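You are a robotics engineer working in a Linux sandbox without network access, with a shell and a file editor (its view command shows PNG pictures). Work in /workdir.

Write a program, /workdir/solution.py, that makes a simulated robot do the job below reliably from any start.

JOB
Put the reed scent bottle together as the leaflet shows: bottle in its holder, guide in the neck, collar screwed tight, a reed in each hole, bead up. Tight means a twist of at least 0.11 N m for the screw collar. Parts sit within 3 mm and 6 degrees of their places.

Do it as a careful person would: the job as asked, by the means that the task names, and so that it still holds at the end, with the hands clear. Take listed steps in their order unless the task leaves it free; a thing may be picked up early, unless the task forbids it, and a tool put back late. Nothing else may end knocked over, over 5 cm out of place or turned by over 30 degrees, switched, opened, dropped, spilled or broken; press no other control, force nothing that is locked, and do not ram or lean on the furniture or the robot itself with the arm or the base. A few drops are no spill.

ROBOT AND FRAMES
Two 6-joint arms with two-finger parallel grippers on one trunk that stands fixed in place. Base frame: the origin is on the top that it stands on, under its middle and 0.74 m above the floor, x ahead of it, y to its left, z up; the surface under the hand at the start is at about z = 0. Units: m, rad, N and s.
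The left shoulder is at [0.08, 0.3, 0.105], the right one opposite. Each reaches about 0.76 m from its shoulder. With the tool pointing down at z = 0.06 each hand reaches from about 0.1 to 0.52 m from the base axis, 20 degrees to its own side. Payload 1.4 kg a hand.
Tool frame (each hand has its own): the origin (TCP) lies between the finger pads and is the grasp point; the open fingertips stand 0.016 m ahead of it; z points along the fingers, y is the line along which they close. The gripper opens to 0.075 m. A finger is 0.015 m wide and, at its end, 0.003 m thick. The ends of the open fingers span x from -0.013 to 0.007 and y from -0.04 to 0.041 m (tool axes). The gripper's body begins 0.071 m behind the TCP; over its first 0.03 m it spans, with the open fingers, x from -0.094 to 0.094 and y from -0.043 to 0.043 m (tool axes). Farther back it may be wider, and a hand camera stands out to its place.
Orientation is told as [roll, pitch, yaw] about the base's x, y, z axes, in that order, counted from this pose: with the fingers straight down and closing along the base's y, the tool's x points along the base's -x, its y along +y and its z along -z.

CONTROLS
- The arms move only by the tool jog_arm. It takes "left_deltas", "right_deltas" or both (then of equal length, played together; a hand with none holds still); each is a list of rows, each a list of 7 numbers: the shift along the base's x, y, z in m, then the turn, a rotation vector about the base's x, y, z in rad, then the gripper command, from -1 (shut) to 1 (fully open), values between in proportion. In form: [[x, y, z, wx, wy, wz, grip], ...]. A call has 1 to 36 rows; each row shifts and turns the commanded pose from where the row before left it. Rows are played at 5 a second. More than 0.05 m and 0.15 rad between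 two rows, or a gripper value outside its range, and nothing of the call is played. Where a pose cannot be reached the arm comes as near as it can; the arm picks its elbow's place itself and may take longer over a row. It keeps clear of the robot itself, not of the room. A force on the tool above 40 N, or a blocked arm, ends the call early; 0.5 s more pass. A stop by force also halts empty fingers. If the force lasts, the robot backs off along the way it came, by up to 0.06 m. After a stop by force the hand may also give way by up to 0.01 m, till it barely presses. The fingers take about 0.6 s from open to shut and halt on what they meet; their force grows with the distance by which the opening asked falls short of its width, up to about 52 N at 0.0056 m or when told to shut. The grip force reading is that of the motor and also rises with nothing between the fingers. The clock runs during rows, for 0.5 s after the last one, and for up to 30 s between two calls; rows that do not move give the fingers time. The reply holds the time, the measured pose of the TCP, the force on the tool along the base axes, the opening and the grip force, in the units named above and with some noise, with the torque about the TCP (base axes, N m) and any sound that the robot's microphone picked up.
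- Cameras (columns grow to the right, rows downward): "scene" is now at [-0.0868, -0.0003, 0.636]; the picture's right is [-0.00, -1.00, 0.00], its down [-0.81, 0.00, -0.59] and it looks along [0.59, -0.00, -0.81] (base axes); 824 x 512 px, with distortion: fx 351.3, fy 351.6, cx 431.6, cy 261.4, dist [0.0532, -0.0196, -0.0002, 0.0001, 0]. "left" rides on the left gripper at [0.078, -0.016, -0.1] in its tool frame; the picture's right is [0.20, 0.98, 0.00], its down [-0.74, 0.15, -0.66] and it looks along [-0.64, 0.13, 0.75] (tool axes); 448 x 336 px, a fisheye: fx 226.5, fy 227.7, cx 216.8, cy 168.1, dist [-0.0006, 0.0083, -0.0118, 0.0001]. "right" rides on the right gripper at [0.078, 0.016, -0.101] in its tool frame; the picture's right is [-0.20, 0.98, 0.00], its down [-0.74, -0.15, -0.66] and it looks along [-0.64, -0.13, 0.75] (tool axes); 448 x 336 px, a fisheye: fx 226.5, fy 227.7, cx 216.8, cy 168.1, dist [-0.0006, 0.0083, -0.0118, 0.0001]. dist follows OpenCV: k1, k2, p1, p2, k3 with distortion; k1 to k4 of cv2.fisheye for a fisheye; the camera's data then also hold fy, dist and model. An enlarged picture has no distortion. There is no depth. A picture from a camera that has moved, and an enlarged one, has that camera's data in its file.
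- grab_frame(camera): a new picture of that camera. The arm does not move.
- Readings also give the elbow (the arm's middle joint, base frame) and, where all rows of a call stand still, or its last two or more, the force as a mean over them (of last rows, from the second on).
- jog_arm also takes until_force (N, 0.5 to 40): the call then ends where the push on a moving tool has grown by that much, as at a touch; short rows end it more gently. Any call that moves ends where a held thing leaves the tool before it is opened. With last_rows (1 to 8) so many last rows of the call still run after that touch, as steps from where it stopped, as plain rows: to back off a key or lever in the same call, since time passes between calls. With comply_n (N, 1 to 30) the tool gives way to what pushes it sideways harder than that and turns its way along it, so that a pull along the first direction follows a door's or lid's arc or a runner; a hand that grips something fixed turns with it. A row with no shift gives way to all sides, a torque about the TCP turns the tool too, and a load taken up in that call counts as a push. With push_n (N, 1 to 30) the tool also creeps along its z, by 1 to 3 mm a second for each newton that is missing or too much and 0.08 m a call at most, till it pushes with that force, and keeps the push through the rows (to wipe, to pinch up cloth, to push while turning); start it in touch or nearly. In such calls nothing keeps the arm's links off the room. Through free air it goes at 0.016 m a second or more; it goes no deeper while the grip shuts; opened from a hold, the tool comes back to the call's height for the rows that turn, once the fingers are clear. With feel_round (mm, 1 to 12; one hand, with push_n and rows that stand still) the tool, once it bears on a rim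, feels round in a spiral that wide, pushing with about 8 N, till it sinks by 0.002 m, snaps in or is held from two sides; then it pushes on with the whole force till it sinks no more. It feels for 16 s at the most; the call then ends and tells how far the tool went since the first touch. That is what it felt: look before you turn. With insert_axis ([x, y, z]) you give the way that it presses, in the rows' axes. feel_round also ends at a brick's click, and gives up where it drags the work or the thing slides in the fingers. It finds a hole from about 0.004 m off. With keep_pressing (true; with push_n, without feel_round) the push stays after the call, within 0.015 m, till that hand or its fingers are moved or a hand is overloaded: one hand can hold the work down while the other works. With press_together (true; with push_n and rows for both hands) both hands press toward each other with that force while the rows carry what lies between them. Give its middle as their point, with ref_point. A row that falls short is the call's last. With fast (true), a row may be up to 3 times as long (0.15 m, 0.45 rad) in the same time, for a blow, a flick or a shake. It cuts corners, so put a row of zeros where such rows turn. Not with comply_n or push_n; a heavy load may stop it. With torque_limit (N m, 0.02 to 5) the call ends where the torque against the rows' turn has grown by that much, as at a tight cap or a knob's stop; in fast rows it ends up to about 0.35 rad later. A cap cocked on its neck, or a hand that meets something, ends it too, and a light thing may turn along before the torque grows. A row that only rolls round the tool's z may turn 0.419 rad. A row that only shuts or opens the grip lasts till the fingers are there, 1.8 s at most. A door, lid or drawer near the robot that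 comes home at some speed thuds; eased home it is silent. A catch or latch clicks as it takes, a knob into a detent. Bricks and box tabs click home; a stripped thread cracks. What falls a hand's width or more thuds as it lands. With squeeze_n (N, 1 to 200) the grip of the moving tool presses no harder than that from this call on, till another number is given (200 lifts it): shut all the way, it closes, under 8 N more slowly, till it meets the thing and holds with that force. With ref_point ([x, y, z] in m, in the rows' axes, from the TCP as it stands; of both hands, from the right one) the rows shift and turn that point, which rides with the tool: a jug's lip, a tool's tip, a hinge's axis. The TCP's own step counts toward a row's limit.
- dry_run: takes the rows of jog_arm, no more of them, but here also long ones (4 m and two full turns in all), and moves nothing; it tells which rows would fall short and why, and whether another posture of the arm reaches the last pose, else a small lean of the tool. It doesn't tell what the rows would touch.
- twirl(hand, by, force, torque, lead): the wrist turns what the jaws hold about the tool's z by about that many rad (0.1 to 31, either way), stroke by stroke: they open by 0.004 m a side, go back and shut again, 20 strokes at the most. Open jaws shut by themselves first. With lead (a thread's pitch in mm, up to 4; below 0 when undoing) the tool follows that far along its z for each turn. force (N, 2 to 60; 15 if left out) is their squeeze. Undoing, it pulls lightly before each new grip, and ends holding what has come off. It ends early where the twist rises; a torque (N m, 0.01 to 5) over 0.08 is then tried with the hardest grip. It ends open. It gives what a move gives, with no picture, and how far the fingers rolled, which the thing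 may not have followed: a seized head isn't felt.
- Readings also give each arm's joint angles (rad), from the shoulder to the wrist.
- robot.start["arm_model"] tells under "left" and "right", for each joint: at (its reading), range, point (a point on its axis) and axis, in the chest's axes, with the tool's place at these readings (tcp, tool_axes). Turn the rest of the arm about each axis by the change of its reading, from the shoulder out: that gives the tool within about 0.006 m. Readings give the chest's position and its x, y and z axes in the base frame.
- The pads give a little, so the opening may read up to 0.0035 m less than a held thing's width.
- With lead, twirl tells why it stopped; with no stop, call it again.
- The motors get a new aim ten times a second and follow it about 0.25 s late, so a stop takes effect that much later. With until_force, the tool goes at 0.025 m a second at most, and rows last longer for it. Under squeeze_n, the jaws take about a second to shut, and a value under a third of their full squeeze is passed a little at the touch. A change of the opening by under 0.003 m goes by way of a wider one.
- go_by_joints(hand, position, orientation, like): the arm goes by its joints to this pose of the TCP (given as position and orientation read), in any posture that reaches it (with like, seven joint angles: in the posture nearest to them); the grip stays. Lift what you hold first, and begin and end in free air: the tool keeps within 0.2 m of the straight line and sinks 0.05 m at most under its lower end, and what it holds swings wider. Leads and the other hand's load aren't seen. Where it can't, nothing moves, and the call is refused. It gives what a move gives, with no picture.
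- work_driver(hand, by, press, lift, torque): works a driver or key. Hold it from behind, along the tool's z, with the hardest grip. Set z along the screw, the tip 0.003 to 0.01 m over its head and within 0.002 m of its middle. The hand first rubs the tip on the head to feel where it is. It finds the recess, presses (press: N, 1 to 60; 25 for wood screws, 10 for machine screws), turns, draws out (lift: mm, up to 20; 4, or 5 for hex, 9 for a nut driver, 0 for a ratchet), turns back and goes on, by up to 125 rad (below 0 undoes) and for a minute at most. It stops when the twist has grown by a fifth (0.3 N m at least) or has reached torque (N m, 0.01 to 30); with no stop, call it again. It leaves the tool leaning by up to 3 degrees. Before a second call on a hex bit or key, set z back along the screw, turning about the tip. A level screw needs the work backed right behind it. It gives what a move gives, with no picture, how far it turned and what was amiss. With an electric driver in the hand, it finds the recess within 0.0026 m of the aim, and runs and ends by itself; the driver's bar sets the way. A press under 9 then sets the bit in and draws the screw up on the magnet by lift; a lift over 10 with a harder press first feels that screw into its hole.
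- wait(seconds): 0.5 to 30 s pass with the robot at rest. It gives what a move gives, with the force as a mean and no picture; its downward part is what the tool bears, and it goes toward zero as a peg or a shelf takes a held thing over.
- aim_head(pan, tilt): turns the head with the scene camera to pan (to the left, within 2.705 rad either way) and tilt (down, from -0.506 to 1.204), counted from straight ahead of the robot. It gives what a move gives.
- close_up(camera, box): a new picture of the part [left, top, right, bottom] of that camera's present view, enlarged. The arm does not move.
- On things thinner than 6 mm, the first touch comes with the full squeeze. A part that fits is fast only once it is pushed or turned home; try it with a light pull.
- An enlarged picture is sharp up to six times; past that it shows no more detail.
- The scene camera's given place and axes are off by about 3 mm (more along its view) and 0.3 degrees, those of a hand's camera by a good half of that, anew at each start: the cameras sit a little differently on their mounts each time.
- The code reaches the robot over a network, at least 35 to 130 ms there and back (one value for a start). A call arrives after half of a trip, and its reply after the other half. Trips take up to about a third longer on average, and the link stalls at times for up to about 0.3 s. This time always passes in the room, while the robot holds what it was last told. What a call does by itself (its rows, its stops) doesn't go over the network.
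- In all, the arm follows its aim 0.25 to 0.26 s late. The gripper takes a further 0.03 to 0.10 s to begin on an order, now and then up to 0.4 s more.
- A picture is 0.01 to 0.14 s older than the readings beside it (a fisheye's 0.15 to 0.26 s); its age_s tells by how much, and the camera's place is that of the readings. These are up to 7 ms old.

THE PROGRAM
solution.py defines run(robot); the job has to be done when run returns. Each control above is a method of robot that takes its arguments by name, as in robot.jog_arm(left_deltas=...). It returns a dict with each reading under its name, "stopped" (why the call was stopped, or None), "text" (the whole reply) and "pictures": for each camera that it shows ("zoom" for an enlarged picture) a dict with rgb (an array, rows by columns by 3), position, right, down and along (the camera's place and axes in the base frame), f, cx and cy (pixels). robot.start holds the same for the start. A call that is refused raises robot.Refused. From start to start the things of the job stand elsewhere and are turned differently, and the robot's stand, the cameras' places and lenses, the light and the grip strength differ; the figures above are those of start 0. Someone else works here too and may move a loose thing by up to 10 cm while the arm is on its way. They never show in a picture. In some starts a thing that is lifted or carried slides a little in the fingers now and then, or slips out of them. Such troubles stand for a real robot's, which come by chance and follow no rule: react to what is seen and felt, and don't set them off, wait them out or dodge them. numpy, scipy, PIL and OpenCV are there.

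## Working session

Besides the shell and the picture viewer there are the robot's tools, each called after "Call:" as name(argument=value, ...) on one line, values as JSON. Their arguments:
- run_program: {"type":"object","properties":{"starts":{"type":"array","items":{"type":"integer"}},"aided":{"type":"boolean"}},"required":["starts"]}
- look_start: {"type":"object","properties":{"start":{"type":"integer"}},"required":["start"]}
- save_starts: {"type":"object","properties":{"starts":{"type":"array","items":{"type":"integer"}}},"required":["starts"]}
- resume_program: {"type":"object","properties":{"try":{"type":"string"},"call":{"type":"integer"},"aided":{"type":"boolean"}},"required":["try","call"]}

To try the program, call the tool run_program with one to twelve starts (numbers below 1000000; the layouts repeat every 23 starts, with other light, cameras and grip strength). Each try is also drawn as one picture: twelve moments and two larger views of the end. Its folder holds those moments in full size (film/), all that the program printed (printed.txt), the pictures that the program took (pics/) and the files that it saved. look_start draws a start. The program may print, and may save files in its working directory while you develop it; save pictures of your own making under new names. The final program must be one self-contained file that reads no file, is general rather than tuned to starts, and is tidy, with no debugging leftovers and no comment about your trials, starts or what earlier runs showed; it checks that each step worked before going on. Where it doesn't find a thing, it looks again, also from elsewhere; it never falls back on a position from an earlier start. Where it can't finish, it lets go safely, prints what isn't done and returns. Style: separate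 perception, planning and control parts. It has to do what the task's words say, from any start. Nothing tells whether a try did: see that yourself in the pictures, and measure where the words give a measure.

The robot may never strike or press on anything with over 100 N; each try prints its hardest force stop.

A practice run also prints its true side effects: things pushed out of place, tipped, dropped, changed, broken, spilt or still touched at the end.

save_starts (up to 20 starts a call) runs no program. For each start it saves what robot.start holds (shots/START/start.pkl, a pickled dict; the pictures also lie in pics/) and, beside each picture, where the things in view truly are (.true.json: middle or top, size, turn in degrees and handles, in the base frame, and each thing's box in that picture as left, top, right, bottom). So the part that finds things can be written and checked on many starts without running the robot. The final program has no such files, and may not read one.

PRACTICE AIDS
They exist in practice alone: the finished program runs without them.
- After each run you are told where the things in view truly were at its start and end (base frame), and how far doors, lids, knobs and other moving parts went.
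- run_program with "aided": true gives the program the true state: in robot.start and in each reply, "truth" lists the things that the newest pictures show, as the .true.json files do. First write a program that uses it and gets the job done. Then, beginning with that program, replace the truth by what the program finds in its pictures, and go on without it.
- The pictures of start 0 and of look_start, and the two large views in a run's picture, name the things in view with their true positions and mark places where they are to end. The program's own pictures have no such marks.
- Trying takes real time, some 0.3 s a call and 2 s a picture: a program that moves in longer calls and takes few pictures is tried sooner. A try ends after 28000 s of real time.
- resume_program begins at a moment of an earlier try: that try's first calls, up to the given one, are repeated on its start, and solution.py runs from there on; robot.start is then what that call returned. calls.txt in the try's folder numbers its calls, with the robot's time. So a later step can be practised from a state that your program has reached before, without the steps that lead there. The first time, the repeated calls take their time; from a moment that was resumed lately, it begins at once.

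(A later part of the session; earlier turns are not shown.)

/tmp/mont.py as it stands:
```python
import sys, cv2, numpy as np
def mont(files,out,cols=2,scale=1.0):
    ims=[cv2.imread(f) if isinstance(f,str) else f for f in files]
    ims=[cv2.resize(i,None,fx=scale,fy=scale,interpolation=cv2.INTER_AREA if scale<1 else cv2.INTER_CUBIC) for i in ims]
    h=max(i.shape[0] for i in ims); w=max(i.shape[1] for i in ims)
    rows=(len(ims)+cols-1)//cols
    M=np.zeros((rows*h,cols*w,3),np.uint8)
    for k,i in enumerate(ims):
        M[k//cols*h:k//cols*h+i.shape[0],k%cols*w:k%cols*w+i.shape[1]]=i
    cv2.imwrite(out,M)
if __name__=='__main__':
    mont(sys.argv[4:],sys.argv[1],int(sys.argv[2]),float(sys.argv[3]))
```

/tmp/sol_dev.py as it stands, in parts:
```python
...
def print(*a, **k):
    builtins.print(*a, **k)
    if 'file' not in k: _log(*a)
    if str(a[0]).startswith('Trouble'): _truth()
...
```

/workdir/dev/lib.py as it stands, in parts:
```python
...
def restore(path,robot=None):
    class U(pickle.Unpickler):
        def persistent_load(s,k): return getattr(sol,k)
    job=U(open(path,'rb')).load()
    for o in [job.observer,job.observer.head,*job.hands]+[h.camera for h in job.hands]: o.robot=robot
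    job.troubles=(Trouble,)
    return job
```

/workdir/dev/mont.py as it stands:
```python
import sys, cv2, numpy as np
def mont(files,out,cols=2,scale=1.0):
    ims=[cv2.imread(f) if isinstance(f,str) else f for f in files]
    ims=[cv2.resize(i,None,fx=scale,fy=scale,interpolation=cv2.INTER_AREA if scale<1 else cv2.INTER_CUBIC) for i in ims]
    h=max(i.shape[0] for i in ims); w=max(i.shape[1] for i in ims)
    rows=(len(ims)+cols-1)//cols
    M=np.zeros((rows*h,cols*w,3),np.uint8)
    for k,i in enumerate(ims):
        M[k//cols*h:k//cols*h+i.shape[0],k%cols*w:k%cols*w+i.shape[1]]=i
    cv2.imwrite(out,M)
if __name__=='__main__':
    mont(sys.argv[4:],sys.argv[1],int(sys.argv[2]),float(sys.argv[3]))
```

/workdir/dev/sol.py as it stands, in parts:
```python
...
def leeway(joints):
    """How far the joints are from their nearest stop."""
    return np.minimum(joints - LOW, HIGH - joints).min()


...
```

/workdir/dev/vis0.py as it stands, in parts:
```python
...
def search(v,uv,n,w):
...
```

Call:
run_program(starts=[141,164,187,129,152,157,138,139,147,149,150,153], aided=true)

```text
start 141: the program ran to its end; ended at 795 s after 371 calls; force stops 0; side effects: none; picture: runs/036_start141/film.png
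truly, at the start (base frame, m): diffuser bottle middle [0.126, -0.015, 0.044], turned 75.0 degrees; reed guide middle [0.081, -0.085, 0.011], turned -20.0 degrees; diffuser reed middle [0.165, -0.277, 0.089], turned -39.0 degrees; diffuser reed middle [0.183, -0.307, 0.089], turned -61.0 degrees; diffuser reed middle [0.201, -0.336, 0.089], turned -61.0 degrees; diffuser reed middle [0.218, -0.364, 0.089], turned -60.0 degrees; diffuser reed middle [0.233, -0.396, 0.089], turned -60.0 degrees; screw collar middle [0.196, 0.129, 0.01], turned 146.0 degrees; reed rack middle [0.201, -0.335, 0.022], turned -60.0 degrees; bottle holder middle [0.25, -0.13, 0.016], turned -90.0 degrees; leaflet middle [0.452, -0.06, 0.133], turned -82.0 degrees
truly, at the end (base frame, m): diffuser bottle middle [0.25, -0.13, 0.056], turned -2.0 degrees; reed guide middle [0.251, -0.13, 0.102], turned 72.0 degrees; diffuser reed middle [0.259, -0.125, 0.099], turned -24.0 degrees; diffuser reed middle [0.259, -0.136, 0.099], turned -33.0 degrees; diffuser reed middle [0.248, -0.121, 0.099], turned 24.0 degrees; diffuser reed middle [0.247, -0.14, 0.099], turned 20.0 degrees; diffuser reed middle [0.24, -0.13, 0.099], turned 25.0 degrees; screw collar middle [0.25, -0.13, 0.098], turned 114.0 degrees; reed rack middle [0.2, -0.335, 0.022], turned -60.0 degrees
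Trouble: the right camera does not show the guide where it was.
Trouble: the guide is not in the fingers as it was.
Done: the reed scent bottle is put together.

start 164: the program ran to its end; ended at 734 s after 347 calls; force stops 0; side effects: none; picture: runs/036_start164/film.png
truly, at the start (base frame, m): diffuser bottle middle [0.126, -0.015, 0.044], turned 75.0 degrees; reed guide middle [0.081, -0.085, 0.011], turned -20.0 degrees; diffuser reed middle [0.164, -0.274, 0.088], turned -38.0 degrees; diffuser reed middle [0.183, -0.307, 0.089], turned -60.0 degrees; diffuser reed middle [0.2, -0.335, 0.089], turned -60.0 degrees; diffuser reed middle [0.217, -0.366, 0.089], turned -60.0 degrees; diffuser reed middle [0.233, -0.395, 0.089], turned -60.0 degrees; screw collar middle [0.196, 0.129, 0.01], turned 146.0 degrees; reed rack middle [0.2, -0.335, 0.022], turned -60.0 degrees; bottle holder middle [0.25, -0.13, 0.016], turned -90.0 degrees; leaflet middle [0.452, -0.06, 0.133], turned -82.0 degrees
truly, at the end (base frame, m): diffuser bottle middle [0.25, -0.13, 0.056], turned -2.0 degrees; reed guide middle [0.251, -0.131, 0.102], turned -51.0 degrees; diffuser reed middle [0.261, -0.134, 0.099], turned -24.0 degrees; diffuser reed middle [0.244, -0.123, 0.099], turned -32.0 degrees; diffuser reed middle [0.257, -0.122, 0.099], turned -33.0 degrees; diffuser reed middle [0.251, -0.142, 0.099], turned 18.0 degrees; diffuser reed middle [0.241, -0.135, 0.099], turned 23.0 degrees; screw collar middle [0.25, -0.13, 0.098], turned 113.0 degrees; reed rack middle [0.198, -0.334, 0.022], turned -60.0 degrees
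Trouble: the right camera does not show the bottle where it was.
Done: the reed scent bottle is put together.

start 187: the program ran to its end; ended at 718 s after 352 calls; force stops 0; side effects: none; picture: runs/036_start187/film.png
truly, at the start (base frame, m): diffuser bottle middle [0.126, -0.015, 0.044], turned 75.0 degrees; reed guide middle [0.081, -0.085, 0.011], turned -20.0 degrees; diffuser reed middle [0.165, -0.277, 0.089], turned -49.0 degrees; diffuser reed middle [0.184, -0.307, 0.089], turned -61.0 degrees; diffuser reed middle [0.199, -0.336, 0.089], turned -60.0 degrees; diffuser reed middle [0.217, -0.366, 0.089], turned -60.0 degrees; diffuser reed middle [0.234, -0.396, 0.089], turned -60.0 degrees; screw collar middle [0.196, 0.129, 0.01], turned 146.0 degrees; reed rack middle [0.201, -0.335, 0.022], turned -60.0 degrees; bottle holder middle [0.25, -0.13, 0.016], turned -90.0 degrees; leaflet middle [0.452, -0.06, 0.133], turned -82.0 degrees
truly, at the end (base frame, m): diffuser bottle middle [0.25, -0.13, 0.056], turned -1.0 degrees; reed guide middle [0.25, -0.13, 0.102], turned -27.0 degrees; diffuser reed middle [0.24, -0.125, 0.099], turned -32.0 degrees; diffuser reed middle [0.26, -0.128, 0.099], turned -7.0 degrees; diffuser reed middle [0.251, -0.119, 0.099], turned -30.0 degrees; diffuser reed middle [0.254, -0.139, 0.099], turned 18.0 degrees; diffuser reed middle [0.242, -0.137, 0.099], turned 25.0 degrees; screw collar middle [0.25, -0.13, 0.098], turned 112.0 degrees; reed rack middle [0.221, -0.323, 0.022], turned -75.0 degrees
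Trouble: the right camera does not show the bottle where it was.
Trouble: the reed is not where it was.
Done: the reed scent bottle is put together.

start 129: the program ran to its end; ended at 677 s after 316 calls; force stops 0; side effects: none; picture: runs/036_start129/film.png
truly, at the start (base frame, m): diffuser bottle middle [0.126, -0.086, 0.044], turned -180.0 degrees; reed guide middle [0.411, -0.175, 0.011], turned 114.0 degrees; diffuser reed middle [0.28, -0.292, 0.089], turned -83.0 degrees; diffuser reed middle [0.286, -0.327, 0.089], turned -86.0 degrees; diffuser reed middle [0.288, -0.359, 0.089], turned -83.0 degrees; diffuser reed middle [0.293, -0.393, 0.089], turned -83.0 degrees; diffuser reed middle [0.297, -0.427, 0.089], turned -83.0 degrees; screw collar middle [0.111, 0.016, 0.01], turned 152.0 degrees; reed rack middle [0.29, -0.359, 0.022], turned -83.0 degrees; leaflet middle [0.561, -0.081, 0.133], turned -90.0 degrees; bottle holder middle [0.3, -0.13, 0.016], turned -90.0 degrees
truly, at the end (base frame, m): diffuser bottle middle [0.3, -0.13, 0.056], turned 88.0 degrees; reed guide middle [0.3, -0.13, 0.102], turned 117.0 degrees; diffuser reed middle [0.305, -0.139, 0.099], turned -49.0 degrees; diffuser reed middle [0.311, -0.129, 0.099], turned -44.0 degrees; diffuser reed middle [0.292, -0.126, 0.099], turned 10.0 degrees; diffuser reed middle [0.303, -0.12, 0.099], turned -26.0 degrees; diffuser reed middle [0.293, -0.137, 0.099], turned 23.0 degrees; screw collar middle [0.3, -0.13, 0.098], turned 105.0 degrees; reed rack middle [0.29, -0.359, 0.022], turned -83.0 degrees
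Done: the reed scent bottle is put together.

start 152: the program ran to its end; ended at 654 s after 309 calls; force stops 0; side effects: none; picture: runs/036_start152/film.png
truly, at the start (base frame, m): diffuser bottle middle [0.126, -0.086, 0.044], turned -180.0 degrees; reed guide middle [0.411, -0.175, 0.011], turned 114.0 degrees; diffuser reed middle [0.279, -0.291, 0.089], turned -83.0 degrees; diffuser reed middle [0.286, -0.327, 0.089], turned -86.0 degrees; diffuser reed middle [0.288, -0.359, 0.089], turned -83.0 degrees; diffuser reed middle [0.293, -0.393, 0.089], turned -83.0 degrees; diffuser reed middle [0.297, -0.427, 0.089], turned -83.0 degrees; screw collar middle [0.111, 0.016, 0.01], turned 152.0 degrees; reed rack middle [0.29, -0.359, 0.022], turned -83.0 degrees; leaflet middle [0.561, -0.081, 0.133], turned -90.0 degrees; bottle holder middle [0.3, -0.13, 0.016], turned -90.0 degrees
truly, at the end (base frame, m): diffuser bottle middle [0.3, -0.13, 0.056], turned 88.0 degrees; reed guide middle [0.3, -0.13, 0.102], turned 126.0 degrees; diffuser reed middle [0.307, -0.138, 0.099], turned -36.0 degrees; diffuser reed middle [0.294, -0.138, 0.099], turned -44.0 degrees; diffuser reed middle [0.311, -0.127, 0.099], turned 9.0 degrees; diffuser reed middle [0.29, -0.127, 0.098], turned 19.0 degrees; diffuser reed middle [0.3, -0.119, 0.099], turned -19.0 degrees; screw collar middle [0.3, -0.13, 0.098], turned 105.0 degrees; reed rack middle [0.29, -0.359, 0.022], turned -83.0 degrees
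Done: the reed scent bottle is put together.

start 157: the program ran to its end; ended at 693 s after 328 calls; force stops 0; side effects: none; picture: runs/036_start157/film.png
truly, at the start (base frame, m): diffuser bottle middle [0.221, 0.086, 0.044], turned -118.0 degrees; reed guide middle [0.187, 0.192, 0.011], turned 21.0 degrees; diffuser reed middle [0.214, -0.245, 0.027], turned -89.0 degrees; diffuser reed middle [0.214, -0.279, 0.027], turned -92.0 degrees; diffuser reed middle [0.213, -0.313, 0.027], turned 95.0 degrees; diffuser reed middle [0.213, -0.347, 0.027], turned -92.0 degrees; diffuser reed middle [0.212, -0.38, 0.027], turned -89.0 degrees; screw collar middle [0.121, 0.013, 0.01], turned -39.0 degrees; leaflet middle [0.484, -0.117, 0.133], turned -80.0 degrees; reed rack middle [0.146, -0.312, 0.03], turned -91.0 degrees; bottle holder middle [0.25, -0.08, 0.016], turned -90.0 degrees
truly, at the end (base frame, m): diffuser bottle middle [0.25, -0.081, 0.056], turned -93.0 degrees; reed guide middle [0.25, -0.081, 0.102], turned -46.0 degrees; diffuser reed middle [0.241, -0.086, 0.098], turned -64.0 degrees; diffuser reed middle [0.243, -0.074, 0.099], turned -20.0 degrees; diffuser reed middle [0.255, -0.072, 0.098], turned 76.0 degrees; diffuser reed middle [0.261, -0.083, 0.099], turned -20.0 degrees; diffuser reed middle [0.251, -0.092, 0.098], turned -60.0 degrees; screw collar middle [0.25, -0.081, 0.098], turned -72.0 degrees; reed rack middle [0.146, -0.312, 0.03], turned -91.0 degrees
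Done: the reed scent bottle is put together.

start 138: the program ran to its end; ended at 681 s after 337 calls; force stops 0; side effects: none; picture: runs/036_start138/film.png
truly, at the start (base frame, m): diffuser bottle middle [0.229, 0.178, 0.044], turned -113.0 degrees; reed guide middle [0.339, 0.388, 0.011], turned 103.0 degrees; diffuser reed middle [0.319, -0.163, 0.089], turned -80.0 degrees; diffuser reed middle [0.325, -0.196, 0.089], turned -80.0 degrees; diffuser reed middle [0.331, -0.23, 0.089], turned -80.0 degrees; diffuser reed middle [0.336, -0.263, 0.089], turned -80.0 degrees; diffuser reed middle [0.342, -0.297, 0.089], turned -80.0 degrees; screw collar middle [0.292, 0.271, 0.01], turned 110.0 degrees; reed rack middle [0.332, -0.229, 0.022], turned -80.0 degrees; leaflet middle [0.591, 0.157, 0.133], turned -77.0 degrees; bottle holder middle [0.35, 0.02, 0.016], turned -90.0 degrees
truly, at the end (base frame, m): diffuser bottle middle [0.35, 0.02, 0.056], turned -92.0 degrees; reed guide middle [0.35, 0.021, 0.102], turned 46.0 degrees; diffuser reed middle [0.352, 0.031, 0.099], turned -61.0 degrees; diffuser reed middle [0.36, 0.022, 0.099], turned -55.0 degrees; diffuser reed middle [0.342, 0.013, 0.099], turned -48.0 degrees; diffuser reed middle [0.355, 0.011, 0.099], turned -32.0 degrees; diffuser reed middle [0.341, 0.025, 0.099], turned -32.0 degrees; screw collar middle [0.35, 0.02, 0.098], turned 71.0 degrees; reed rack middle [0.332, -0.229, 0.022], turned -80.0 degrees
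Trouble: the arm cannot reach that high.
Done: the reed scent bottle is put together.

start 139: the program ran to its end; ended at 650 s after 320 calls; force stops 0; side effects: none; picture: runs/036_start139/film.png
truly, at the start (base frame, m): diffuser bottle middle [0.231, 0.047, 0.044], turned -166.0 degrees; reed guide middle [0.144, -0.116, 0.011], turned 161.0 degrees; diffuser reed middle [0.213, -0.319, 0.089], turned -55.0 degrees; diffuser reed middle [0.233, -0.347, 0.089], turned -55.0 degrees; diffuser reed middle [0.252, -0.375, 0.089], turned -55.0 degrees; diffuser reed middle [0.272, -0.403, 0.089], turned -55.0 degrees; diffuser reed middle [0.291, -0.431, 0.089], turned -55.0 degrees; screw collar middle [0.24, 0.18, 0.01], turned 15.0 degrees; reed rack middle [0.253, -0.373, 0.022], turned -55.0 degrees; leaflet middle [0.516, -0.096, 0.133], turned -81.0 degrees
truly, at the end (base frame, m): diffuser bottle middle [0.3, -0.18, 0.056], turned 88.0 degrees; reed guide middle [0.301, -0.18, 0.102], turned 118.0 degrees; diffuser reed middle [0.31, -0.178, 0.099], turned 8.0 degrees; diffuser reed middle [0.302, -0.17, 0.099], turned 14.0 degrees; diffuser reed middle [0.306, -0.189, 0.099], turned 21.0 degrees; diffuser reed middle [0.293, -0.187, 0.099], turned 25.0 degrees; diffuser reed middle [0.291, -0.175, 0.099], turned -13.0 degrees; screw collar middle [0.3, -0.18, 0.098], turned -29.0 degrees; reed rack middle [0.253, -0.374, 0.022], turned -55.0 degrees
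Done: the reed scent bottle is put together.

start 147: the program ran to its end; ended at 638 s after 323 calls; force stops 0; side effects: none; picture: runs/036_start147/film.png
truly, at the start (base frame, m): diffuser bottle middle [0.211, 0.35, 0.044], turned 8.0 degrees; reed guide middle [0.168, -0.023, 0.011], turned -3.0 degrees; diffuser reed middle [0.321, -0.067, 0.089], turned -119.0 degrees; diffuser reed middle [0.304, -0.097, 0.089], turned -119.0 degrees; diffuser reed middle [0.288, -0.126, 0.089], turned -119.0 degrees; diffuser reed middle [0.271, -0.156, 0.089], turned -119.0 degrees; diffuser reed middle [0.254, -0.186, 0.089], turned -119.0 degrees; screw collar middle [0.171, 0.164, 0.01], turned 146.0 degrees; reed rack middle [0.289, -0.127, 0.022], turned -119.0 degrees; bottle holder middle [0.3, 0.07, 0.016], turned -90.0 degrees; leaflet middle [0.504, 0.009, 0.133], turned -92.0 degrees
truly, at the end (base frame, m): diffuser bottle middle [0.3, 0.07, 0.056], turned 179.0 degrees; reed guide middle [0.3, 0.07, 0.102], turned 44.0 degrees; diffuser reed middle [0.29, 0.075, 0.098], turned -107.0 degrees; diffuser reed middle [0.292, 0.063, 0.099], turned -115.0 degrees; diffuser reed middle [0.304, 0.061, 0.099], turned -106.0 degrees; diffuser reed middle [0.302, 0.08, 0.098], turned -127.0 degrees; diffuser reed middle [0.31, 0.071, 0.098], turned -120.0 degrees; screw collar middle [0.3, 0.07, 0.098], turned 137.0 degrees
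Done: the reed scent bottle is put together.

start 149: the program ran to its end; ended at 656 s after 326 calls; force stops 0; side effects: none; picture: runs/036_start149/film.png
truly, at the start (base frame, m): diffuser bottle middle [0.28, -0.034, 0.044], turned 47.0 degrees; reed guide middle [0.374, -0.094, 0.011], turned 83.0 degrees; diffuser reed middle [0.303, -0.344, 0.089], turned -109.0 degrees; diffuser reed middle [0.292, -0.376, 0.089], turned -109.0 degrees; diffuser reed middle [0.281, -0.408, 0.089], turned -109.0 degrees; diffuser reed middle [0.27, -0.44, 0.089], turned -109.0 degrees; diffuser reed middle [0.259, -0.473, 0.089], turned -109.0 degrees; screw collar middle [0.177, -0.132, 0.01], turned -169.0 degrees; reed rack middle [0.282, -0.408, 0.022], turned -109.0 degrees; bottle holder middle [0.35, -0.23, 0.016], turned -90.0 degrees
truly, at the end (base frame, m): diffuser bottle middle [0.35, -0.23, 0.056], turned -2.0 degrees; reed guide middle [0.351, -0.23, 0.102], turned 49.0 degrees; diffuser reed middle [0.356, -0.239, 0.099], turned -88.0 degrees; diffuser reed middle [0.34, -0.226, 0.099], turned -77.0 degrees; diffuser reed middle [0.344, -0.238, 0.099], turned -68.0 degrees; diffuser reed middle [0.352, -0.219, 0.099], turned -62.0 degrees; diffuser reed middle [0.361, -0.227, 0.099], turned -58.0 degrees; screw collar middle [0.35, -0.23, 0.098], turned 134.0 degrees; reed rack middle [0.282, -0.408, 0.022], turned -109.0 degrees; bottle holder middle [0.35, -0.23, 0.016], turned -90.0 degrees
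Trouble: the right camera does not show the guide where it was.
Done: the reed scent bottle is put together.

start 150: the program ran to its end; ended at 742 s after 352 calls; force stops 0; side effects: none; picture: runs/036_start150/film.png
truly, at the start (base frame, m): diffuser bottle middle [0.11, -0.122, 0.044], turned 168.0 degrees; reed guide middle [0.169, 0.027, 0.011], turned 147.0 degrees; diffuser reed middle [0.273, -0.363, 0.089], turned -121.0 degrees; diffuser reed middle [0.256, -0.392, 0.089], turned -121.0 degrees; diffuser reed middle [0.238, -0.421, 0.089], turned -121.0 degrees; diffuser reed middle [0.221, -0.45, 0.089], turned -121.0 degrees; diffuser reed middle [0.203, -0.479, 0.089], turned -121.0 degrees; screw collar middle [0.342, -0.017, 0.01], turned -175.0 degrees; reed rack middle [0.24, -0.421, 0.022], turned -121.0 degrees
truly, at the end (base frame, m): diffuser bottle middle [0.3, -0.18, 0.056], turned 88.0 degrees; reed guide middle [0.3, -0.18, 0.102], turned 120.0 degrees; diffuser reed middle [0.306, -0.189, 0.099], turned -78.0 degrees; diffuser reed middle [0.31, -0.177, 0.099], turned -70.0 degrees; diffuser reed middle [0.293, -0.187, 0.099], turned -60.0 degrees; diffuser reed middle [0.291, -0.175, 0.099], turned -52.0 degrees; diffuser reed middle [0.301, -0.169, 0.099], turned -27.0 degrees; screw collar middle [0.3, -0.18, 0.098], turned 165.0 degrees; reed rack middle [0.24, -0.421, 0.022], turned -121.0 degrees; bottle holder middle [0.3, -0.18, 0.016], turned -90.0 degrees
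Trouble: the guide is not where it was.
Done: the reed scent bottle is put together.

start 153: the program ran to its end; ended at 690 s after 325 calls; force stops 0; side effects: none; picture: runs/036_start153/film.png
truly, at the start (base frame, m): diffuser bottle middle [0.316, -0.04, 0.044], turned -113.0 degrees; reed guide middle [0.395, 0.074, 0.011], turned -131.0 degrees; diffuser reed middle [0.388, -0.306, 0.089], turned -126.0 degrees; diffuser reed middle [0.368, -0.333, 0.089], turned -126.0 degrees; diffuser reed middle [0.348, -0.361, 0.089], turned -126.0 degrees; diffuser reed middle [0.328, -0.388, 0.089], turned -126.0 degrees; diffuser reed middle [0.308, -0.415, 0.089], turned -126.0 degrees; screw collar middle [0.112, -0.05, 0.01], turned -124.0 degrees; reed rack middle [0.35, -0.361, 0.022], turned -126.0 degrees; leaflet middle [0.603, -0.104, 0.133], turned -91.0 degrees
truly, at the end (base frame, m): diffuser bottle middle [0.35, -0.18, 0.056], turned 178.0 degrees; reed guide middle [0.35, -0.18, 0.102], turned -168.0 degrees; diffuser reed middle [0.36, -0.177, 0.099], turned -103.0 degrees; diffuser reed middle [0.351, -0.17, 0.099], turned -155.0 degrees; diffuser reed middle [0.355, -0.189, 0.099], turned -148.0 degrees; diffuser reed middle [0.34, -0.176, 0.099], turned -86.0 degrees; diffuser reed middle [0.344, -0.188, 0.099], turned -80.0 degrees; screw collar middle [0.35, -0.18, 0.098], turned 179.0 degrees; reed rack middle [0.35, -0.361, 0.022], turned -126.0 degrees; bottle holder middle [0.35, -0.18, 0.016], turned -90.0 degrees
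Trouble: the right camera does not show the guide where it was.
Done: the reed scent bottle is put together.
```

```bash
cd /workdir/runs; for s in 141 164 187 138 149 150 153; do echo "=== $s"; grep -B6 -A1 "Trouble" 036_start$s/log.txt | cut -c1-330 | grep -v "^--" ; done
```

```text
=== 141
[50 90s]   fit 031_guide_fit_any_yaw q 0.98 n 254 [ -0.3  -0.2   0.1  -0.1   0.1 -18. ] sd [0.1 0.  0.3 1.8 1.8 3.6]
[50 90s] find guide  [ 78.4 -85.3  11.1] q 0.98
[50 90s] guide right 0.15 0.7351827252067933 0.7347731698495804 None
[50 90s] calibrate right
[50 90s] pick right guide  
[53 104s]   fit 032_guide_register q 0.00 n 0 [-0. -0. -0. -0.  0.  0.] sd [ 5.1  5.6  2.  11.4  9.4 80.7]
[53 104s] Trouble: the right camera does not show the guide where it was.
[53 104s]    truth bottle [0.25, -0.13, 0.056] 0.0 0; guide [0.02, -0.099, 0.011] -19.0 0; reed [0.165, -0.277, 0.089] -39.0 2; reed [0.183, -0.307, 0.089] -61.0 1; reed [0.201, -0.336, 0.089] -61.0 1; reed [0.218, -0.364, 0.089] -60.0 0; reed [0.233, -0.396, 0.089] -60.0 2; collar [0.196, 0.129, 0.01] 146.0 0; holder [0.25, -0.
[76 162s]   way (0.032, 0.35, 0) None
[76 162s]   way (0.028, 0.15, 0) None
[76 162s]   way (0.022, 0.1, 100) 4
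[79 174s]   fit 048_holder_register q 1.00 n 43 [ 0.4 -1.1 -1.6 -5.3 -1.7 -0.9] sd [0.2 0.1 0.2 2.8 3.  2.5]
[79 174s]   fit 049_guide_fitted q 0.19 n 5 [-0.1  0.1 -0.6 -0.2 -0.8  0.3] sd [0.3 0.2 0.2 5.4 5.7 6.4]
[79 174s]   fit 050_guide_fitted q 0.50 n 9 [ 7.3  7.3 -0.2 -4.1  1.8  0.8] sd [ 1.3  0.8  0.7 29.7 33.9  6.5]
[79 174s] Trouble: the guide is not in the fingers as it was.
[79 174s]    truth bottle [0.25, -0.13, 0.056] 0.0 0; guide [0.249, -0.129, 0.132] -50.0 0; reed [0.165, -0.277, 0.089] -39.0 2; reed [0.183, -0.307, 0.089] -61.0 1; reed [0.201, -0.336, 0.089] -61.0 1; reed [0.218, -0.364, 0.089] -60.0 0; reed [0.233, -0.396, 0.089] -60.0 2; collar [0.196, 0.129, 0.01] 146.0 0; holder [0.25, -0
=== 164
[21 23s] bottle right 0.0 1.3362640975835798 0.002867000359031424 None
[21 23s] calibrate right
[24 44s]   fit 013_holder_register q 1.00 n 110 [-7.4  2.9  2.  13.7 14.5 42.5] sd [0.1 0.1 0.2 5.2 2.2 1.4]
[26 50s]   fit 014_holder_register q 1.00 n 93 [-3.5  0.5  0.4  6.1  5.4 11. ] sd [0.1 0.1 0.2 3.9 4.9 1.9]
[26 50s] pick right bottle  
[29 58s]   fit 015_bottle_register q 0.02 n 2 [-6.3  9.2  2.3 19.5  2.6 31. ] sd [ 0.8  2.2  3.6 15.  14.7 58.6]
[29 58s] Trouble: the right camera does not show the bottle where it was.
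[29 58s]    truth bottle [0.114, 0.045, 0.044] 77.0 0; guide [0.081, -0.085, 0.011] -20.0 0; reed [0.164, -0.274, 0.088] -38.0 3; reed [0.183, -0.307, 0.089] -60.0 1; reed [0.2, -0.335, 0.089] -60.0 0; reed [0.217, -0.366, 0.089] -60.0 1; reed [0.233, -0.395, 0.089] -60.0 1; collar [0.196, 0.129, 0.01] 146.0 0; holder [0.25, -0.
=== 187
[21 22s] bottle right 0.0 1.325386082698377 0.003857496970081087 None
[21 22s] calibrate right
[24 47s]   fit 013_holder_register q 1.00 n 107 [-4.3  1.3  2.1 11.3 19.5 41.8] sd [0.1 0.1 0.2 4.7 2.1 2.1]
[26 52s]   fit 014_holder_register q 1.00 n 124 [-2.5  1.6  0.4  0.9 10.7 13.3] sd [0.1 0.1 0.2 3.1 2.6 1.5]
[26 52s] pick right bottle  
[29 59s]   fit 015_bottle_register q 0.10 n 11 [ 8.4  8.7  4.4 27.3 -7.8 24.4] sd [ 0.5  1.8  2.8  9.9 13.8 11.7]
[29 59s] Trouble: the right camera does not show the bottle where it was.
[29 59s]    truth bottle [0.145, 0.033, 0.044] 67.0 0; guide [0.081, -0.085, 0.011] -20.0 0; reed [0.165, -0.277, 0.089] -49.0 2; reed [0.184, -0.307, 0.089] -61.0 1; reed [0.199, -0.336, 0.089] -60.0 1; reed [0.217, -0.366, 0.089] -60.0 1; reed [0.234, -0.396, 0.089] -60.0 1; collar [0.196, 0.129, 0.01] 146.0 0; holder [0.25, -
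[279 559s] reed left 1.05 -1.615923568732971 [ 185.5 -304.     8. ]
[279 559s] calibrate left
[279 559s] calibrate left 
[280 563s] park right
[283 573s]   stem 136_stem_look_at_reed q 0.00 n 0 [0. 0. 0. 0. 0. 0.] sd [ 3.  3.  1. 20. 20. 20.] tip [0. 0. 0.]
[283 573s]   bead q 0.02 [-1.1  4.  -1.7  0.3  1.6  0. ]
[283 573s] Trouble: the reed is not where it was.
[283 573s]    truth bottle [0.25, -0.13, 0.056] -1.0 0; guide [0.251, -0.13, 0.102] -37.0 0; reed [0.242, -0.124, 0.099] -32.0 1; reed [0.214, -0.29, 0.089] -75.0 1; reed [0.221, -0.321, 0.089] -75.0 1; reed [0.254, -0.14, 0.099] 18.0 1; reed [0.243, -0.136, 0.099] 25.0 0; collar [0.25, -0.13, 0.098] 112.0 0; rack [0.221, -0.323
=== 138
[151 312s]   turned 0.04 left -0.17 twist 0.23
[152 314s]   turned 0.04 left -0.21 twist 0.20
[153 316s]   turned 0.04 left -0.25 twist 0.14
[154 317s]   turned 0.04 left -0.29 twist 0.11
[155 319s]   turned 0.04 left -0.33 twist 0.24
[156 320s]   turned 0.04 left -0.37 twist 0.42
[157 322s] Trouble: the arm cannot reach that high.
[157 322s]    truth bottle [0.35, 0.02, 0.056] -92.0 0; guide [0.35, 0.02, 0.102] 40.0 0; reed [0.319, -0.163, 0.089] -80.0 1; reed [0.325, -0.196, 0.089] -80.0 1; reed [0.331, -0.23, 0.089] -80.0 1; reed [0.336, -0.263, 0.089] -80.0 1; reed [0.342, -0.297, 0.089] -80.0 1; collar [0.35, 0.02, 0.098] 71.0 0; holder [0.35, 0.02, 0
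=== 149
[58 110s] find guide  [ 372.1 -104.1   10.9] q 0.92
[58 110s] guide right 0.15 0.5604060520280969 0.20428139103556897 None
[58 110s] calibrate right
[58 110s] pick right guide  
[61 121s]   fit 048_guide_register q 0.91 n 208 [-0.8  4.4 -0.5  6.3 -3.7  1.1] sd [0.1 0.1 0.2 4.1 4.3 4.4]
[63 124s]   fit 049_guide_register q 0.00 n 0 [ 0.  0.  0.  0.  0. -0.] sd [ 4.9  4.7  1.6  8.7  8.7 80.7]
[63 124s] Trouble: the right camera does not show the guide where it was.
[63 124s]    truth bottle [0.35, -0.229, 0.056] 0.0 0; guide [0.295, -0.127, 0.011] 80.0 0; reed [0.303, -0.344, 0.089] -109.0 1; reed [0.292, -0.376, 0.089] -109.0 1; reed [0.281, -0.408, 0.089] -109.0 1; reed [0.27, -0.44, 0.089] -109.0 1; reed [0.259, -0.473, 0.089] -109.0 1; collar [0.177, -0.132, 0.01] -169.0 0; holder [0.3
=== 150
[314 646s]   stem 192_stem_measure_reed_over q 0.94 n 78 [ 0.4 -0.4  0.   4.3  4.1  0. ] sd [0.2 0.2 0.2 2.3 2.3 1. ] tip [-0.2  0.3 -0. ]
[314 646s]   line_up 0 calls [-0.3 -0.2 -0.  -0.5  2.9  7.9] -> [-0.3 -0.2 -0.  -0.5  2.9  7.9]
[317 652s]   guide q 0.96 [-0.1 -0.   0.   0.  -0.  -0.6]
[317 652s]   fit 193_guide_guide_in q 0.52 n 53 [ -0.2  -0.2  -0.2   0.1  -0.  -22.7] sd [ 0.2  0.6  0.3  1.   1.  13.4]
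[317 652s]   fit 194_guide_fit_any_yaw q 0.51 n 53 [ -0.1  -0.1  -0.2   0.1   0.  -72.7] sd [ 0.2  0.6  0.3  1.   1.  16.3]
[317 652s]   fit 195_guide_fit_any_yaw q 0.52 n 53 [ -0.2  -0.2  -0.2   0.1  -0.  -22.7] sd [ 0.2  0.6  0.3  1.   1.  13.4]
[317 652s] Trouble: the guide is not where it was.
[317 652s]    truth bottle [0.3, -0.18, 0.056] 88.0 0; guide [0.301, -0.18, 0.102] 127.0 0; reed [0.307, -0.188, 0.098] -78.0 3; reed [0.31, -0.176, 0.099] -70.0 2; reed [0.294, -0.189, 0.099] -60.0 0; reed [0.29, -0.177, 0.099] -52.0 0; reed [0.303, -0.168, 0.183] -30.0 2; collar [0.3, -0.18, 0.098] 165.0 0; holder [0.3, -0.18,
=== 153
[56 106s]   fit 031_guide_fit_any_yaw q 0.93 n 198 [-0.7  0.1 -0.1 -0.   0.6 12.5] sd [0.2 0.  0.3 1.8 1.8 4.3]
[56 106s] find guide  [397.2  75.1  10.9] q 0.93
[56 106s] guide right 0.3 0.8386029304728013 0.3913940392169056 None
[56 106s] calibrate right
[56 106s] pick right guide  
[59 118s]   fit 032_guide_register q 0.00 n 0 [ 0.  0.  0.  0.  0. -0.] sd [ 6.3  5.1  4.  11.3 10.6 80.7]
[59 118s] Trouble: the right camera does not show the guide where it was.
[59 118s]    truth bottle [0.35, -0.18, 0.056] -180.0 0; guide [0.312, 0.094, 0.011] -132.0 0; reed [0.388, -0.306, 0.089] -126.0 1; reed [0.368, -0.333, 0.089] -126.0 1; reed [0.348, -0.361, 0.089] -126.0 1; reed [0.328, -0.388, 0.089] -126.0 1; reed [0.308, -0.415, 0.089] -126.0 1; collar [0.112, -0.05, 0.01] -124.0 0; holder 
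```

```bash
cd /workdir/runs; grep -E "^\[(2[4-9][0-9]) " 036_start187/log.txt | cut -c1-200 | grep -v "guide q"; grep -E "^(2[5-8][0-9]) " 036_start187/moves.txt | sed -E 's/bias.*F/F/' | cut -c1-200
```

```text
[242 494s]   fit 124_holder_register q 0.94 n 72 [ -3.  -14.    7.7 -27.3 -20.3 -10.7] sd [0.1 0.3 0.3 2.8 3.8 2.6]
[244 499s]   fit 125_holder_register q 0.92 n 73 [  4.4  -4.6  -0.7 -15.5 -14.2  -1.6] sd [0.1 0.2 0.3 2.4 3.5 2.6]
[244 499s] calibrate left 
[247 506s]   fit 126_rack_register q 0.68 n 52 [  1.4  -6.    4.8 -17.1  -0.4   7.2] sd [0.1 0.4 0.3 2.2 3.  1.5]
[250 512s]   stem 127_stem_look_at_reed q 1.00 n 27 [-0.6 -0.2 -0.   1.5 -4.9 -0.1] sd [ 0.9  2.9  1.  19.4 11.9 20. ] tip [0.2 0.  0. ]
[250 512s]   bead q 0.83 [-0.3 -0.2  4.5 -6.3 -7.2 -0.2]
[252 516s]   line_up 0 calls [-1.4 -1.   1.4 -1.2 -0.7 -2. ] -> [-1.4 -1.   1.4 -1.2 -0.7 -2. ]
[253 518s]   grip width 10.0 force 25.3
[254 521s]   drawn [ -0.7   0.8  21.1 -35.8  -3.2   2.7]
[254 521s] bring_reed left
[254 521s]   approach cost 0.34
[254 521s]   hole 2 yaw -1.15 flaws 1.65 [41.6 17.2 16.9]
[258 534s]   fit 128_holder_register q 0.88 n 284 [ 0.3  0.3 -0.9  0.  -1.6  2.1] sd [0.1 0.1 0.1 1.5 1.  2.1]
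[260 534s]   stem 129_stem_measure q 1.00 n 89 [ -0.5   0.9  -0.2 -57.   -0.4   0. ] sd [0.2 0.2 0.5 2.  2.4 1. ] tip [-0.4 -7.9 -0.1]
[264 541s]   stem 130_stem_measure_reed_over q 1.00 n 86 [ 0.1  0.4  0.   2.8 -2.2 -0. ] sd [0.2 0.2 0.2 2.2 2.2 1. ] tip [0.5 0.8 0. ]
[266 545s]   line_up 2 calls [ -0.6  -0.2  -0.  -30.9  -6.9   1.8] -> [ 0.6  0.7 -0.   2.5 -3.6 -4.8]
[268 545s]   stem 131_stem_measure_reed_over q 1.00 n 86 [-0.4 -0.2  0.  -0.1  0.1 -0. ] sd [0.2 0.2 0.2 2.1 2.3 1. ] tip [-0.4 -0.2  0. ]
[269 547s]   line_up 1 calls [ 1.1  0.8 -0.   2.5 -3.8 -4.8] -> [-0.1 -0.1 -0.   1.1  0.2 -4.6]
[271 547s]   stem 132_stem_measure_reed_over q 1.00 n 86 [-0.4 -0.4  0.  -0.8  1.5 -0. ] sd [0.2 0.2 0.2 2.1 2.3 1. ] tip [-0.7 -0.6  0. ]
[271 547s]   line_up 0 calls [ 0.6  0.5 -0.   1.9 -1.4 -4.6] -> [ 0.6  0.5 -0.   1.9 -1.4 -4.6]
[274 551s]   stem 133_stem_measure_reed_over q 1.00 n 83 [ 1.2  0.9 -0.   1.1 -4.4 -0. ] sd [0.2 0.2 0.2 2.2 2.3 1. ] tip [ 1.9  1.1 -0. ]
[274 551s]   in hole [-0.2  0.2  7. ] lean 0.013
[277 559s] settle_reed left  
[279 559s]   stem 134_stem_look_at_hole q 1.00 n 31 [-0.1 -0.4  0.  11.  -4.   0. ] sd [ 0.5  0.3  0.1 12.1 23.7  1. ] tip [0.3 0.7 0. ]
[279 559s]   stem 135_stem_look_at_hole q 1.00 n 31 [ 0.2 -0.1 -0.   2.7  7.4  0. ] sd [0.2 0.2 0.1 9.  9.2 1. ] tip [-0.5  0.2  0. ]
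[279 559s] take_reed
[279 559s] reed left 1.05 -1.615923568732971 [ 185.5 -304.     8. ]
[279 559s] calibrate left
[279 559s] calibrate left 
[280 563s] park right
[283 573s]   stem 136_stem_look_at_reed q 0.00 n 0 [0. 0. 0. 0. 0. 0.] sd [ 3.  3.  1. 20. 20. 20.] tip [0. 0. 0.]
[283 573s]   bead q 0.02 [-1.1  4.  -1.7  0.3  1.6  0. ]
[283 573s] Trouble: the reed is not where it was.
[283 573s]    truth bottle [0.25, -0.13, 0.056] -1.0 0; guide [0.251, -0.13, 0.102] -37.0 0; reed [0.242, -0.124, 0.099] -32.0 1; reed [0.214, -0.29, 0.089] -75.0 1; reed [0.221, -0.321, 0.089] -75.0 
[283 573s] CHECKPOINT rec2
[283 573s] recover
[284 577s] park left
[286 587s] park right
[287 587s]   fit 137_holder_holder_is_near q 0.89 n 79 [-0.1  0.   0.1  0.6  0.6  0. ] sd [0.2 0.1 0.4 2.9 2.2 1.5]
[289 587s]   fit 138_rack_fit_any_yaw q 0.16 n 15 [-6.3 -1.1 -0.  -0.  -0.1 21.5] sd [0.2 0.2 0.3 1.9 1.9 2. ]
[289 587s]   fit 139_rack_fit_any_yaw q 0.91 n 87 [ 0.1 -0.1 -0.2  0.2  0.3 -1.9] sd [0.1 0.2 0.3 1.4 1.5 1. ]
[289 587s] find rack  [ 222.6 -321.    21.8] q 0.91
[291 587s] reeds 2 2
[291 587s] take_reed
[291 587s] park left
[291 587s] reed right 0.75 -0.12940657975941963 [ 222.9 -321.2    7.6]
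[291 587s] calibrate right
[291 587s] calibrate right 
[294 598s]   stem 140_stem_look_at_reed q 1.00 n 48 [ -0.1  -0.4   0.  -15.4   3.6  -0.1] sd [ 2.9  0.7  1.   6.9 19.5 20. ] tip [-0.7 -2.8  0.1]
[294 598s]   bead q 0.96 [-0.9  0.3  0.9 -2.3 -3.9 -0.1]
[296 602s]   line_up 0 calls [-0.7  0.3 -0.8  0.   2.7 -0.4] -> [-0.7  0.3 -0.8  0.   2.7 -0.4]
[297 604s]   grip width 10.4 force 6.5
[298 608s]   drawn [-0.4  0.1  0.2 -1.4  1.1  0.6]
[298 608s] bring_reed right
[298 608s]   approach cost 0.11
[298 608s]   hole 1 yaw 0.73 flaws 0.63 [41.6 17.2 16.9]
251 left 0 4 want [ -6.1   3.7  74.2 -78.1   9.1   0.2] miss [-3.   4.3 -5.2  6.6 -0.9  0.1] F [-1.1, 1.2, 1.0]
252 left 0 4 want [ -3.   16.4  50.2 -60.8  -1.    0.1] miss [-3.   1.1 -6.3  3.9  1.1 -0.1] F [0.7, 0.4, 0.2]
254 left 1 9 want [  -0.2  -23.2 -187.1  210.2    0.2    0.1] miss [ -1.7 -24.1 -20.5   8.7   3.2   3.7] F [0.3, -0.3, -2.4]
255 left 0 18 want [ 371.6 -477.9  262.6  172.3 -132.2  -48.2] miss [  0.8 -23.3  -4.    5.6   3.8   0.1] F [-0.1, -2.2, 1.8]
257 right 0 14 want [ 740.1 -286.8  592.7  127.6  747.3 1092.8] miss [  6.1   3.3  -9.8  -7.9   2.5 -13.8] F [0.4, -1.4, -0.5]
261 left 0 5 want [ -8.7  14.  -85.  101.2  23.7 -21.6] miss [ -1.8   2.8 -15.    3.2   6.3   1. ] F [0.4, 1.2, -2.2]
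262 left 0 9 want [-160.   -41.1   50.8  -18.7  150.9   65.3] miss [ 0.5 -8.6  9.5 -7.4  0.6  1.7] F [0.3, -1.8, 2.2]
265 left 0 2 want [  0.  -34.9  62.6 -54.4   0.    3.2] miss [-1.2 -0.8  0.5 -3.6 -2.4  0.9] F [-0.2, -2.0, 1.1]
266 left 0 2 want [ 0.   0.   0.  -3.6  0.   6.7] miss [ 1.5 -0.7  0.6  0.8 -0.3 -1.5] F [0.3, -0.1, 1.8]
269 left 0 2 want [ 0.   0.   0.   0.   0.  -7.1] miss [-1.1  1.8 -1.9  0.5 -0.5 -2.8] F [0.7, -2.3, 2.0]
272 left 1 6 want [ 0.  38.8  0.   0.   0.   0. ] miss [ 1.9  5.  -1.3  2.   1.4 -2. ] F [0.7, 0.2, 0.4]
275 left 1 15 want [   1.6  -12.2  292.4 -293.3   -3.6   -1.4] miss [-4.5  5.2 -0.3 -1.6  7.9  3.4] F [-0.3, 0.9, -0.8]
277 left 0 6 want [  -0.2  -10.4 -149.7  160.1    0.2    0.2] miss [-0.1 -0.1 -8.7 -0.2 -0.9  0.2] F [-0.3, 0.7, -0.9]
281 right 0 14 want [ -732.5   279.5  -589.9  -140.1  -750.3 -1108.9] miss [-5.9 -0.4 -0.4 12.3 -5.5  8.3] F [0.4, -0.5, -0.7]
282 left 0 12 want [-114.9  769.4 -974.8  324.2 -307.7 -153. ] miss [ -0.2  19.3 -14.6   7.7  -4.4   5.9] F [-1.0, 4.2, -2.4]
284 left 1 11 want [  -1.    96.2 -333.1  237.     0.8    0.6] miss [-2.6 12.3 -7.8  8.5  1.6  0.1] F [-2.0, 3.3, -2.5]
286 left 0 34 want [ 2154.4 -1035.2   754.3   652.8   222.5   160. ] miss [ 3.5  3.9  0.3 -1.9 -9.1 -5.9] F [-1.2, 0.3, -0.3]
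```

View /workdir/runs/036_start187/film.png

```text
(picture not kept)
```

```bash
cd /workdir/dev; cat > t55.py <<'E'
import glob,re,numpy as np
rows=[]
for f in sorted(glob.glob('/workdir/runs/0[23]*_start*/log.txt')):
    run=int(re.search(r'runs/(\d+)',f).group(1)); s=int(re.search(r'start(\d+)',f).group(1))
    if run<24: continue
    last=''; L=open(f).read().splitlines()
    for i,l in enumerate(L):
        m=re.search(r'\] reed (left|right) ([\d.-]+)',l)
        if m: last=m.group(1)+' '+m.group(2)
        m=re.search(r'line_up.*-> (\[.*\])',l)
        if m: lu=m.group(1)
        m=re.search(r'grip width ([\d.]+) force ([\d.]+)',l)
        if m: g=m.groups()
        m=re.search(r'drawn \[(.*)\]',l)
        if m and s%23!=19:
            v=np.array(m.group(1).split(),float); rows.append((v[2],run,s,s%23,last,g,lu,v))
rows.sort(key=lambda r:-r[0])
print(len(rows),np.percentile([r[0] for r in rows],[5,50,80,95]))
for r in rows[:16]: print(*r[1:])
print('left'); 
for r in [r for r in rows if 'left' in r[4]]: print(r[0],r[1],r[2],r[4],r[5],r[6])
E
python3 t55.py
```

```text
315 [-1.03  1.2   2.92  4.6 ]
36 187 3 left 1.2 ('10.0', '25.3') [-1.4 -1.   1.4 -1.2 -0.7 -2. ] [ -0.7   0.8  21.1 -35.8  -3.2   2.7]
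36 141 3 left 1.2 ('10.1', '9.0') [ 0.1  0.1 -1.4  1.3 -1.6  0.9] [ -0.7   1.4  16.8 -22.8  -2.9  -0.9]
36 164 3 left 1.2 ('9.8', '18.3') [ 0.2  0.4 -0.4  1.  -3.5  2.7] [ -1.    0.2  12.6 -22.3   0.1   2.1]
29 133 18 right 0.9 ('9.9', '22.2') [ 0.3 -0.  -1.1 -0.2 -3.8 -0.7] [-1.3 -0.8  5.5  6.8 -6.5  1. ]
33 141 3 left 1.05 ('10.2', '10.1') [ 0.3 -0.6  1.  -0.1  5.7  1.1] [  1.6  -1.3   5.4 -13.9  -0.9   1.3]
36 149 11 right 0.9 ('10.2', '7.4') [-0.1 -0.5 -0.1 -3.5  0.3 -4.7] [ -1.7   0.3   5.2 -11.5 -19.9  -1.1]
26 93 1 right 0.75 ('9.8', '25.4') [ 1.6  0.1  0.3  2.7  2.1 -0.6] [ -1.4   0.1   5.   -4.7 -15.7   1.9]
27 108 16 right 0.9 ('9.7', '23.9') [-0.2  0.   1.1  7.6 -4.6  1.6] [ 0.3  0.   4.9  3.4 -4.9 -0.8]
28 115 0 right 0.9 ('9.6', '25.4') [-0.8  0.3 -0.4 -3.2  9.1  1.2] [ -0.1  -0.1   4.9  10.1 -18.3  -0.8]
28 121 6 right 0.9 ('9.7', '22.0') [ 0.5 -0.1 -0.2  1.   3.   1.8] [ -2.2  -0.6   4.9  -2.7 -14.1  -3.1]
26 100 8 right 0.9 ('10.2', '10.4') [ 0.5  0.2 -1.3  2.1  5.   2.8] [ 0.1 -0.3  4.8 -0.1 -9.2  0.7]
27 110 18 right 0.9 ('9.8', '25.0') [ 0.   0.5 -0.9 -2.1  0.1  1.6] [ -0.4  -0.2   4.8   9.8 -13.1  -2.7]
27 107 15 right 0.9 ('9.6', '24.6') [ 0.3 -1.4  0.3  0.5  5.1 -0.7] [ -1.2   0.2   4.7  -5.4 -14.7  -2. ]
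28 78 9 right 0.9 ('9.8', '10.3') [-0.  -0.9 -0.6  3.1 -1.3 -2.2] [-1.1  0.6  4.7  7.3 -9.6  0.4]
29 131 16 right 0.9 ('10.1', '7.6') [ 0.9  0.4 -1.5 -2.2  4.5 -4.4] [  0.1  -0.6   4.7   6.2 -11.4  -3.6]
27 108 16 right 0.9 ('10.0', '12.2') [ 0.2 -0.6 -0.5 -3.5  0.3 -0.2] [ 0.3  0.2  4.6  9.5 -5.6 -2. ]
left
21.1 36 187 left 1.2 ('10.0', '25.3') [-1.4 -1.   1.4 -1.2 -0.7 -2. ]
16.8 36 141 left 1.2 ('10.1', '9.0') [ 0.1  0.1 -1.4  1.3 -1.6  0.9]
12.6 36 164 left 1.2 ('9.8', '18.3') [ 0.2  0.4 -0.4  1.  -3.5  2.7]
5.4 33 141 left 1.05 ('10.2', '10.1') [ 0.3 -0.6  1.  -0.1  5.7  1.1]
-0.1 36 141 left 1.05 ('10.0', '10.9') [-1.5  0.4  1.4  1.9  1.2 -5. ]
-1.0 36 164 left 1.05 ('9.8', '25.6') [ 0.9 -0.3  0.4 -2.3  0.3  3.3]
-1.2 33 141 left 1.05 ('10.7', '4.8') [ 0.8  0.6 -0.9  2.8 -0.1 -2. ]
-2.0 28 118 left 0.9 ('10.2', '10.1') [ 0.4  0.9  0.6 -1.9  1.1  0.8]
-2.2 36 164 left 1.2 ('10.5', '7.6') [ 0.7 -0.8 -0.5 -4.1 -1.2  0.9]
-3.8 28 118 left 1.05 ('10.3', '11.2') [-0.6 -0.1  0.3 -6.5  0.4 -5.4]
```

```bash
cd /workdir/runs; grep -E "^\[(1[1-8][0-9]) " 036_start138/log.txt | cut -c1-160 | grep -v " fit " | head -70; cd ../dev; cat > t56.py <<'E'
from lib import *
import types
job=restore('/workdir/runs/036_start138/state_rec1.pkl',types.SimpleNamespace(Refused=KeyboardInterrupt))
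np.set_printoptions(precision=3,suppress=True)
for h in job.hands: print(h.side,h.joints,leeway(h.joints))
E
python3 t56.py
```

```text
[111 204s] tighten
[111 204s] strokes left 0.15 0.8866390873512351 -2.4133609126487627
[111 204s] calibrate left
[114 213s] turn left 12.566370614359172 by height 12.951033700792104
[117 221s] turn left 12.566370614359172 by height 12.817493274959018
[119 224s]   line_up 2 calls [ -1.9   1.9   3.4   0.6 -10.8   0.5] -> [ -0.1  -0.4   0.9   0.1 -12.9   0.2]
[120 226s]   grip width 48.1 force 22.7
[122 235s]   turned 3.30 left 9.27 twist 0.01
[126 246s] turn left 9.266370614359175 by height 9.39423500127753
[127 247s]   line_up 1 calls [ 1.1 -1.7 -0.1 -2.2 -5.2  3. ] -> [ 0.3 -0.8 -0.2  3.9 -2.5  2.8]
[128 249s]   grip width 47.7 force 22.6
[130 258s]   turned 3.30 left 5.97 twist 0.01
[134 269s] turn left 5.966370614359177 by height 6.105256665900126
[134 269s]   line_up 0 calls [-0.3 -0.1 -1.7  0.2 -0.7 -0.9] -> [-0.3 -0.1 -1.7  0.2 -0.7 -0.9]
[135 271s]   grip width 48.3 force 23.1
[137 280s]   turned 3.30 left 2.67 twist 0.02
[141 291s] turn left 2.666370614359179 by height 2.824173652947072
[141 291s]   line_up 0 calls [-0.5 -0.6 -0.5  1.9 -2.1  1.1] -> [-0.5 -0.6 -0.5  1.9 -2.1  1.1]
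[142 293s]   grip width 48.3 force 23.9
[143 299s]   turned 2.52 left 0.15 twist 0.20
[144 301s]   turned 0.04 left 0.11 twist 0.17
[145 302s]   turned 0.04 left 0.07 twist 0.15
[146 304s]   turned 0.04 left 0.03 twist 0.19
[147 306s]   turned 0.04 left -0.01 twist 0.16
[148 307s]   turned 0.04 left -0.05 twist 0.24
[149 309s]   turned 0.04 left -0.09 twist 0.25
[150 311s]   turned 0.04 left -0.13 twist 0.27
[151 312s]   turned 0.04 left -0.17 twist 0.23
[152 314s]   turned 0.04 left -0.21 twist 0.20
[153 316s]   turned 0.04 left -0.25 twist 0.14
[154 317s]   turned 0.04 left -0.29 twist 0.11
[155 319s]   turned 0.04 left -0.33 twist 0.24
[156 320s]   turned 0.04 left -0.37 twist 0.42
[157 322s] Trouble: the arm cannot reach that high.
[157 322s]    truth bottle [0.35, 0.02, 0.056] -92.0 0; guide [0.35, 0.02, 0.102] 40.0 0; reed [0.319, -0.163, 0.089] -80.0 1; reed [0.325, -0.196, 0.089] -80.0
[157 322s] CHECKPOINT rec1
[157 322s] recover
[157 322s] park left
[159 335s] park right
[162 335s] find rack  [ 332.5 -227.3   21.8] q 0.91
[164 335s] reeds 5 5
[164 335s] tighten
[164 335s] strokes left 0.15 0.8866632908840947 -2.4133367091159035
[164 335s] calibrate left
[167 347s] turn left -0.37000000000000005 by height -0.4142201455772508
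[170 352s] turn left -0.37000000000000005 by height 0.09691833299394209
[170 352s]   line_up 0 calls [-0.6 -0.7  0.9 -0.5 -2.1 -0.6] -> [-0.6 -0.7  0.9 -0.5 -2.1 -0.6]
[171 354s]   grip width 48.2 force 23.6
[172 356s]   turned 0.04 left -0.41 twist 0.22
[173 358s]   turned 0.04 left -0.45 twist 0.20
[174 359s]   turned 0.04 left -0.49 twist 0.09
[175 361s]   turned 0.04 left -0.53 twist 0.23
[176 362s]   turned 0.04 left -0.57 twist 0.36
[178 366s] park left
[184 372s] find rack  [ 332.5 -227.3   21.8] q 0.91
[186 372s] reeds 5 5
[186 372s] CHECKPOINT tight
[186 372s] take_reed
[186 372s] park left
[186 372s] reed right 0.9 0.2611634107092116 [ 332.8 -227.1    7.7]
[186 372s] calibrate right
left [-0.797  0.523  1.193  1.382 -0.168 -1.339] 0.15399114346324794
right [-0.794 -0.302  1.348  1.3   -0.002  0.008] 0.23574404478584787
```

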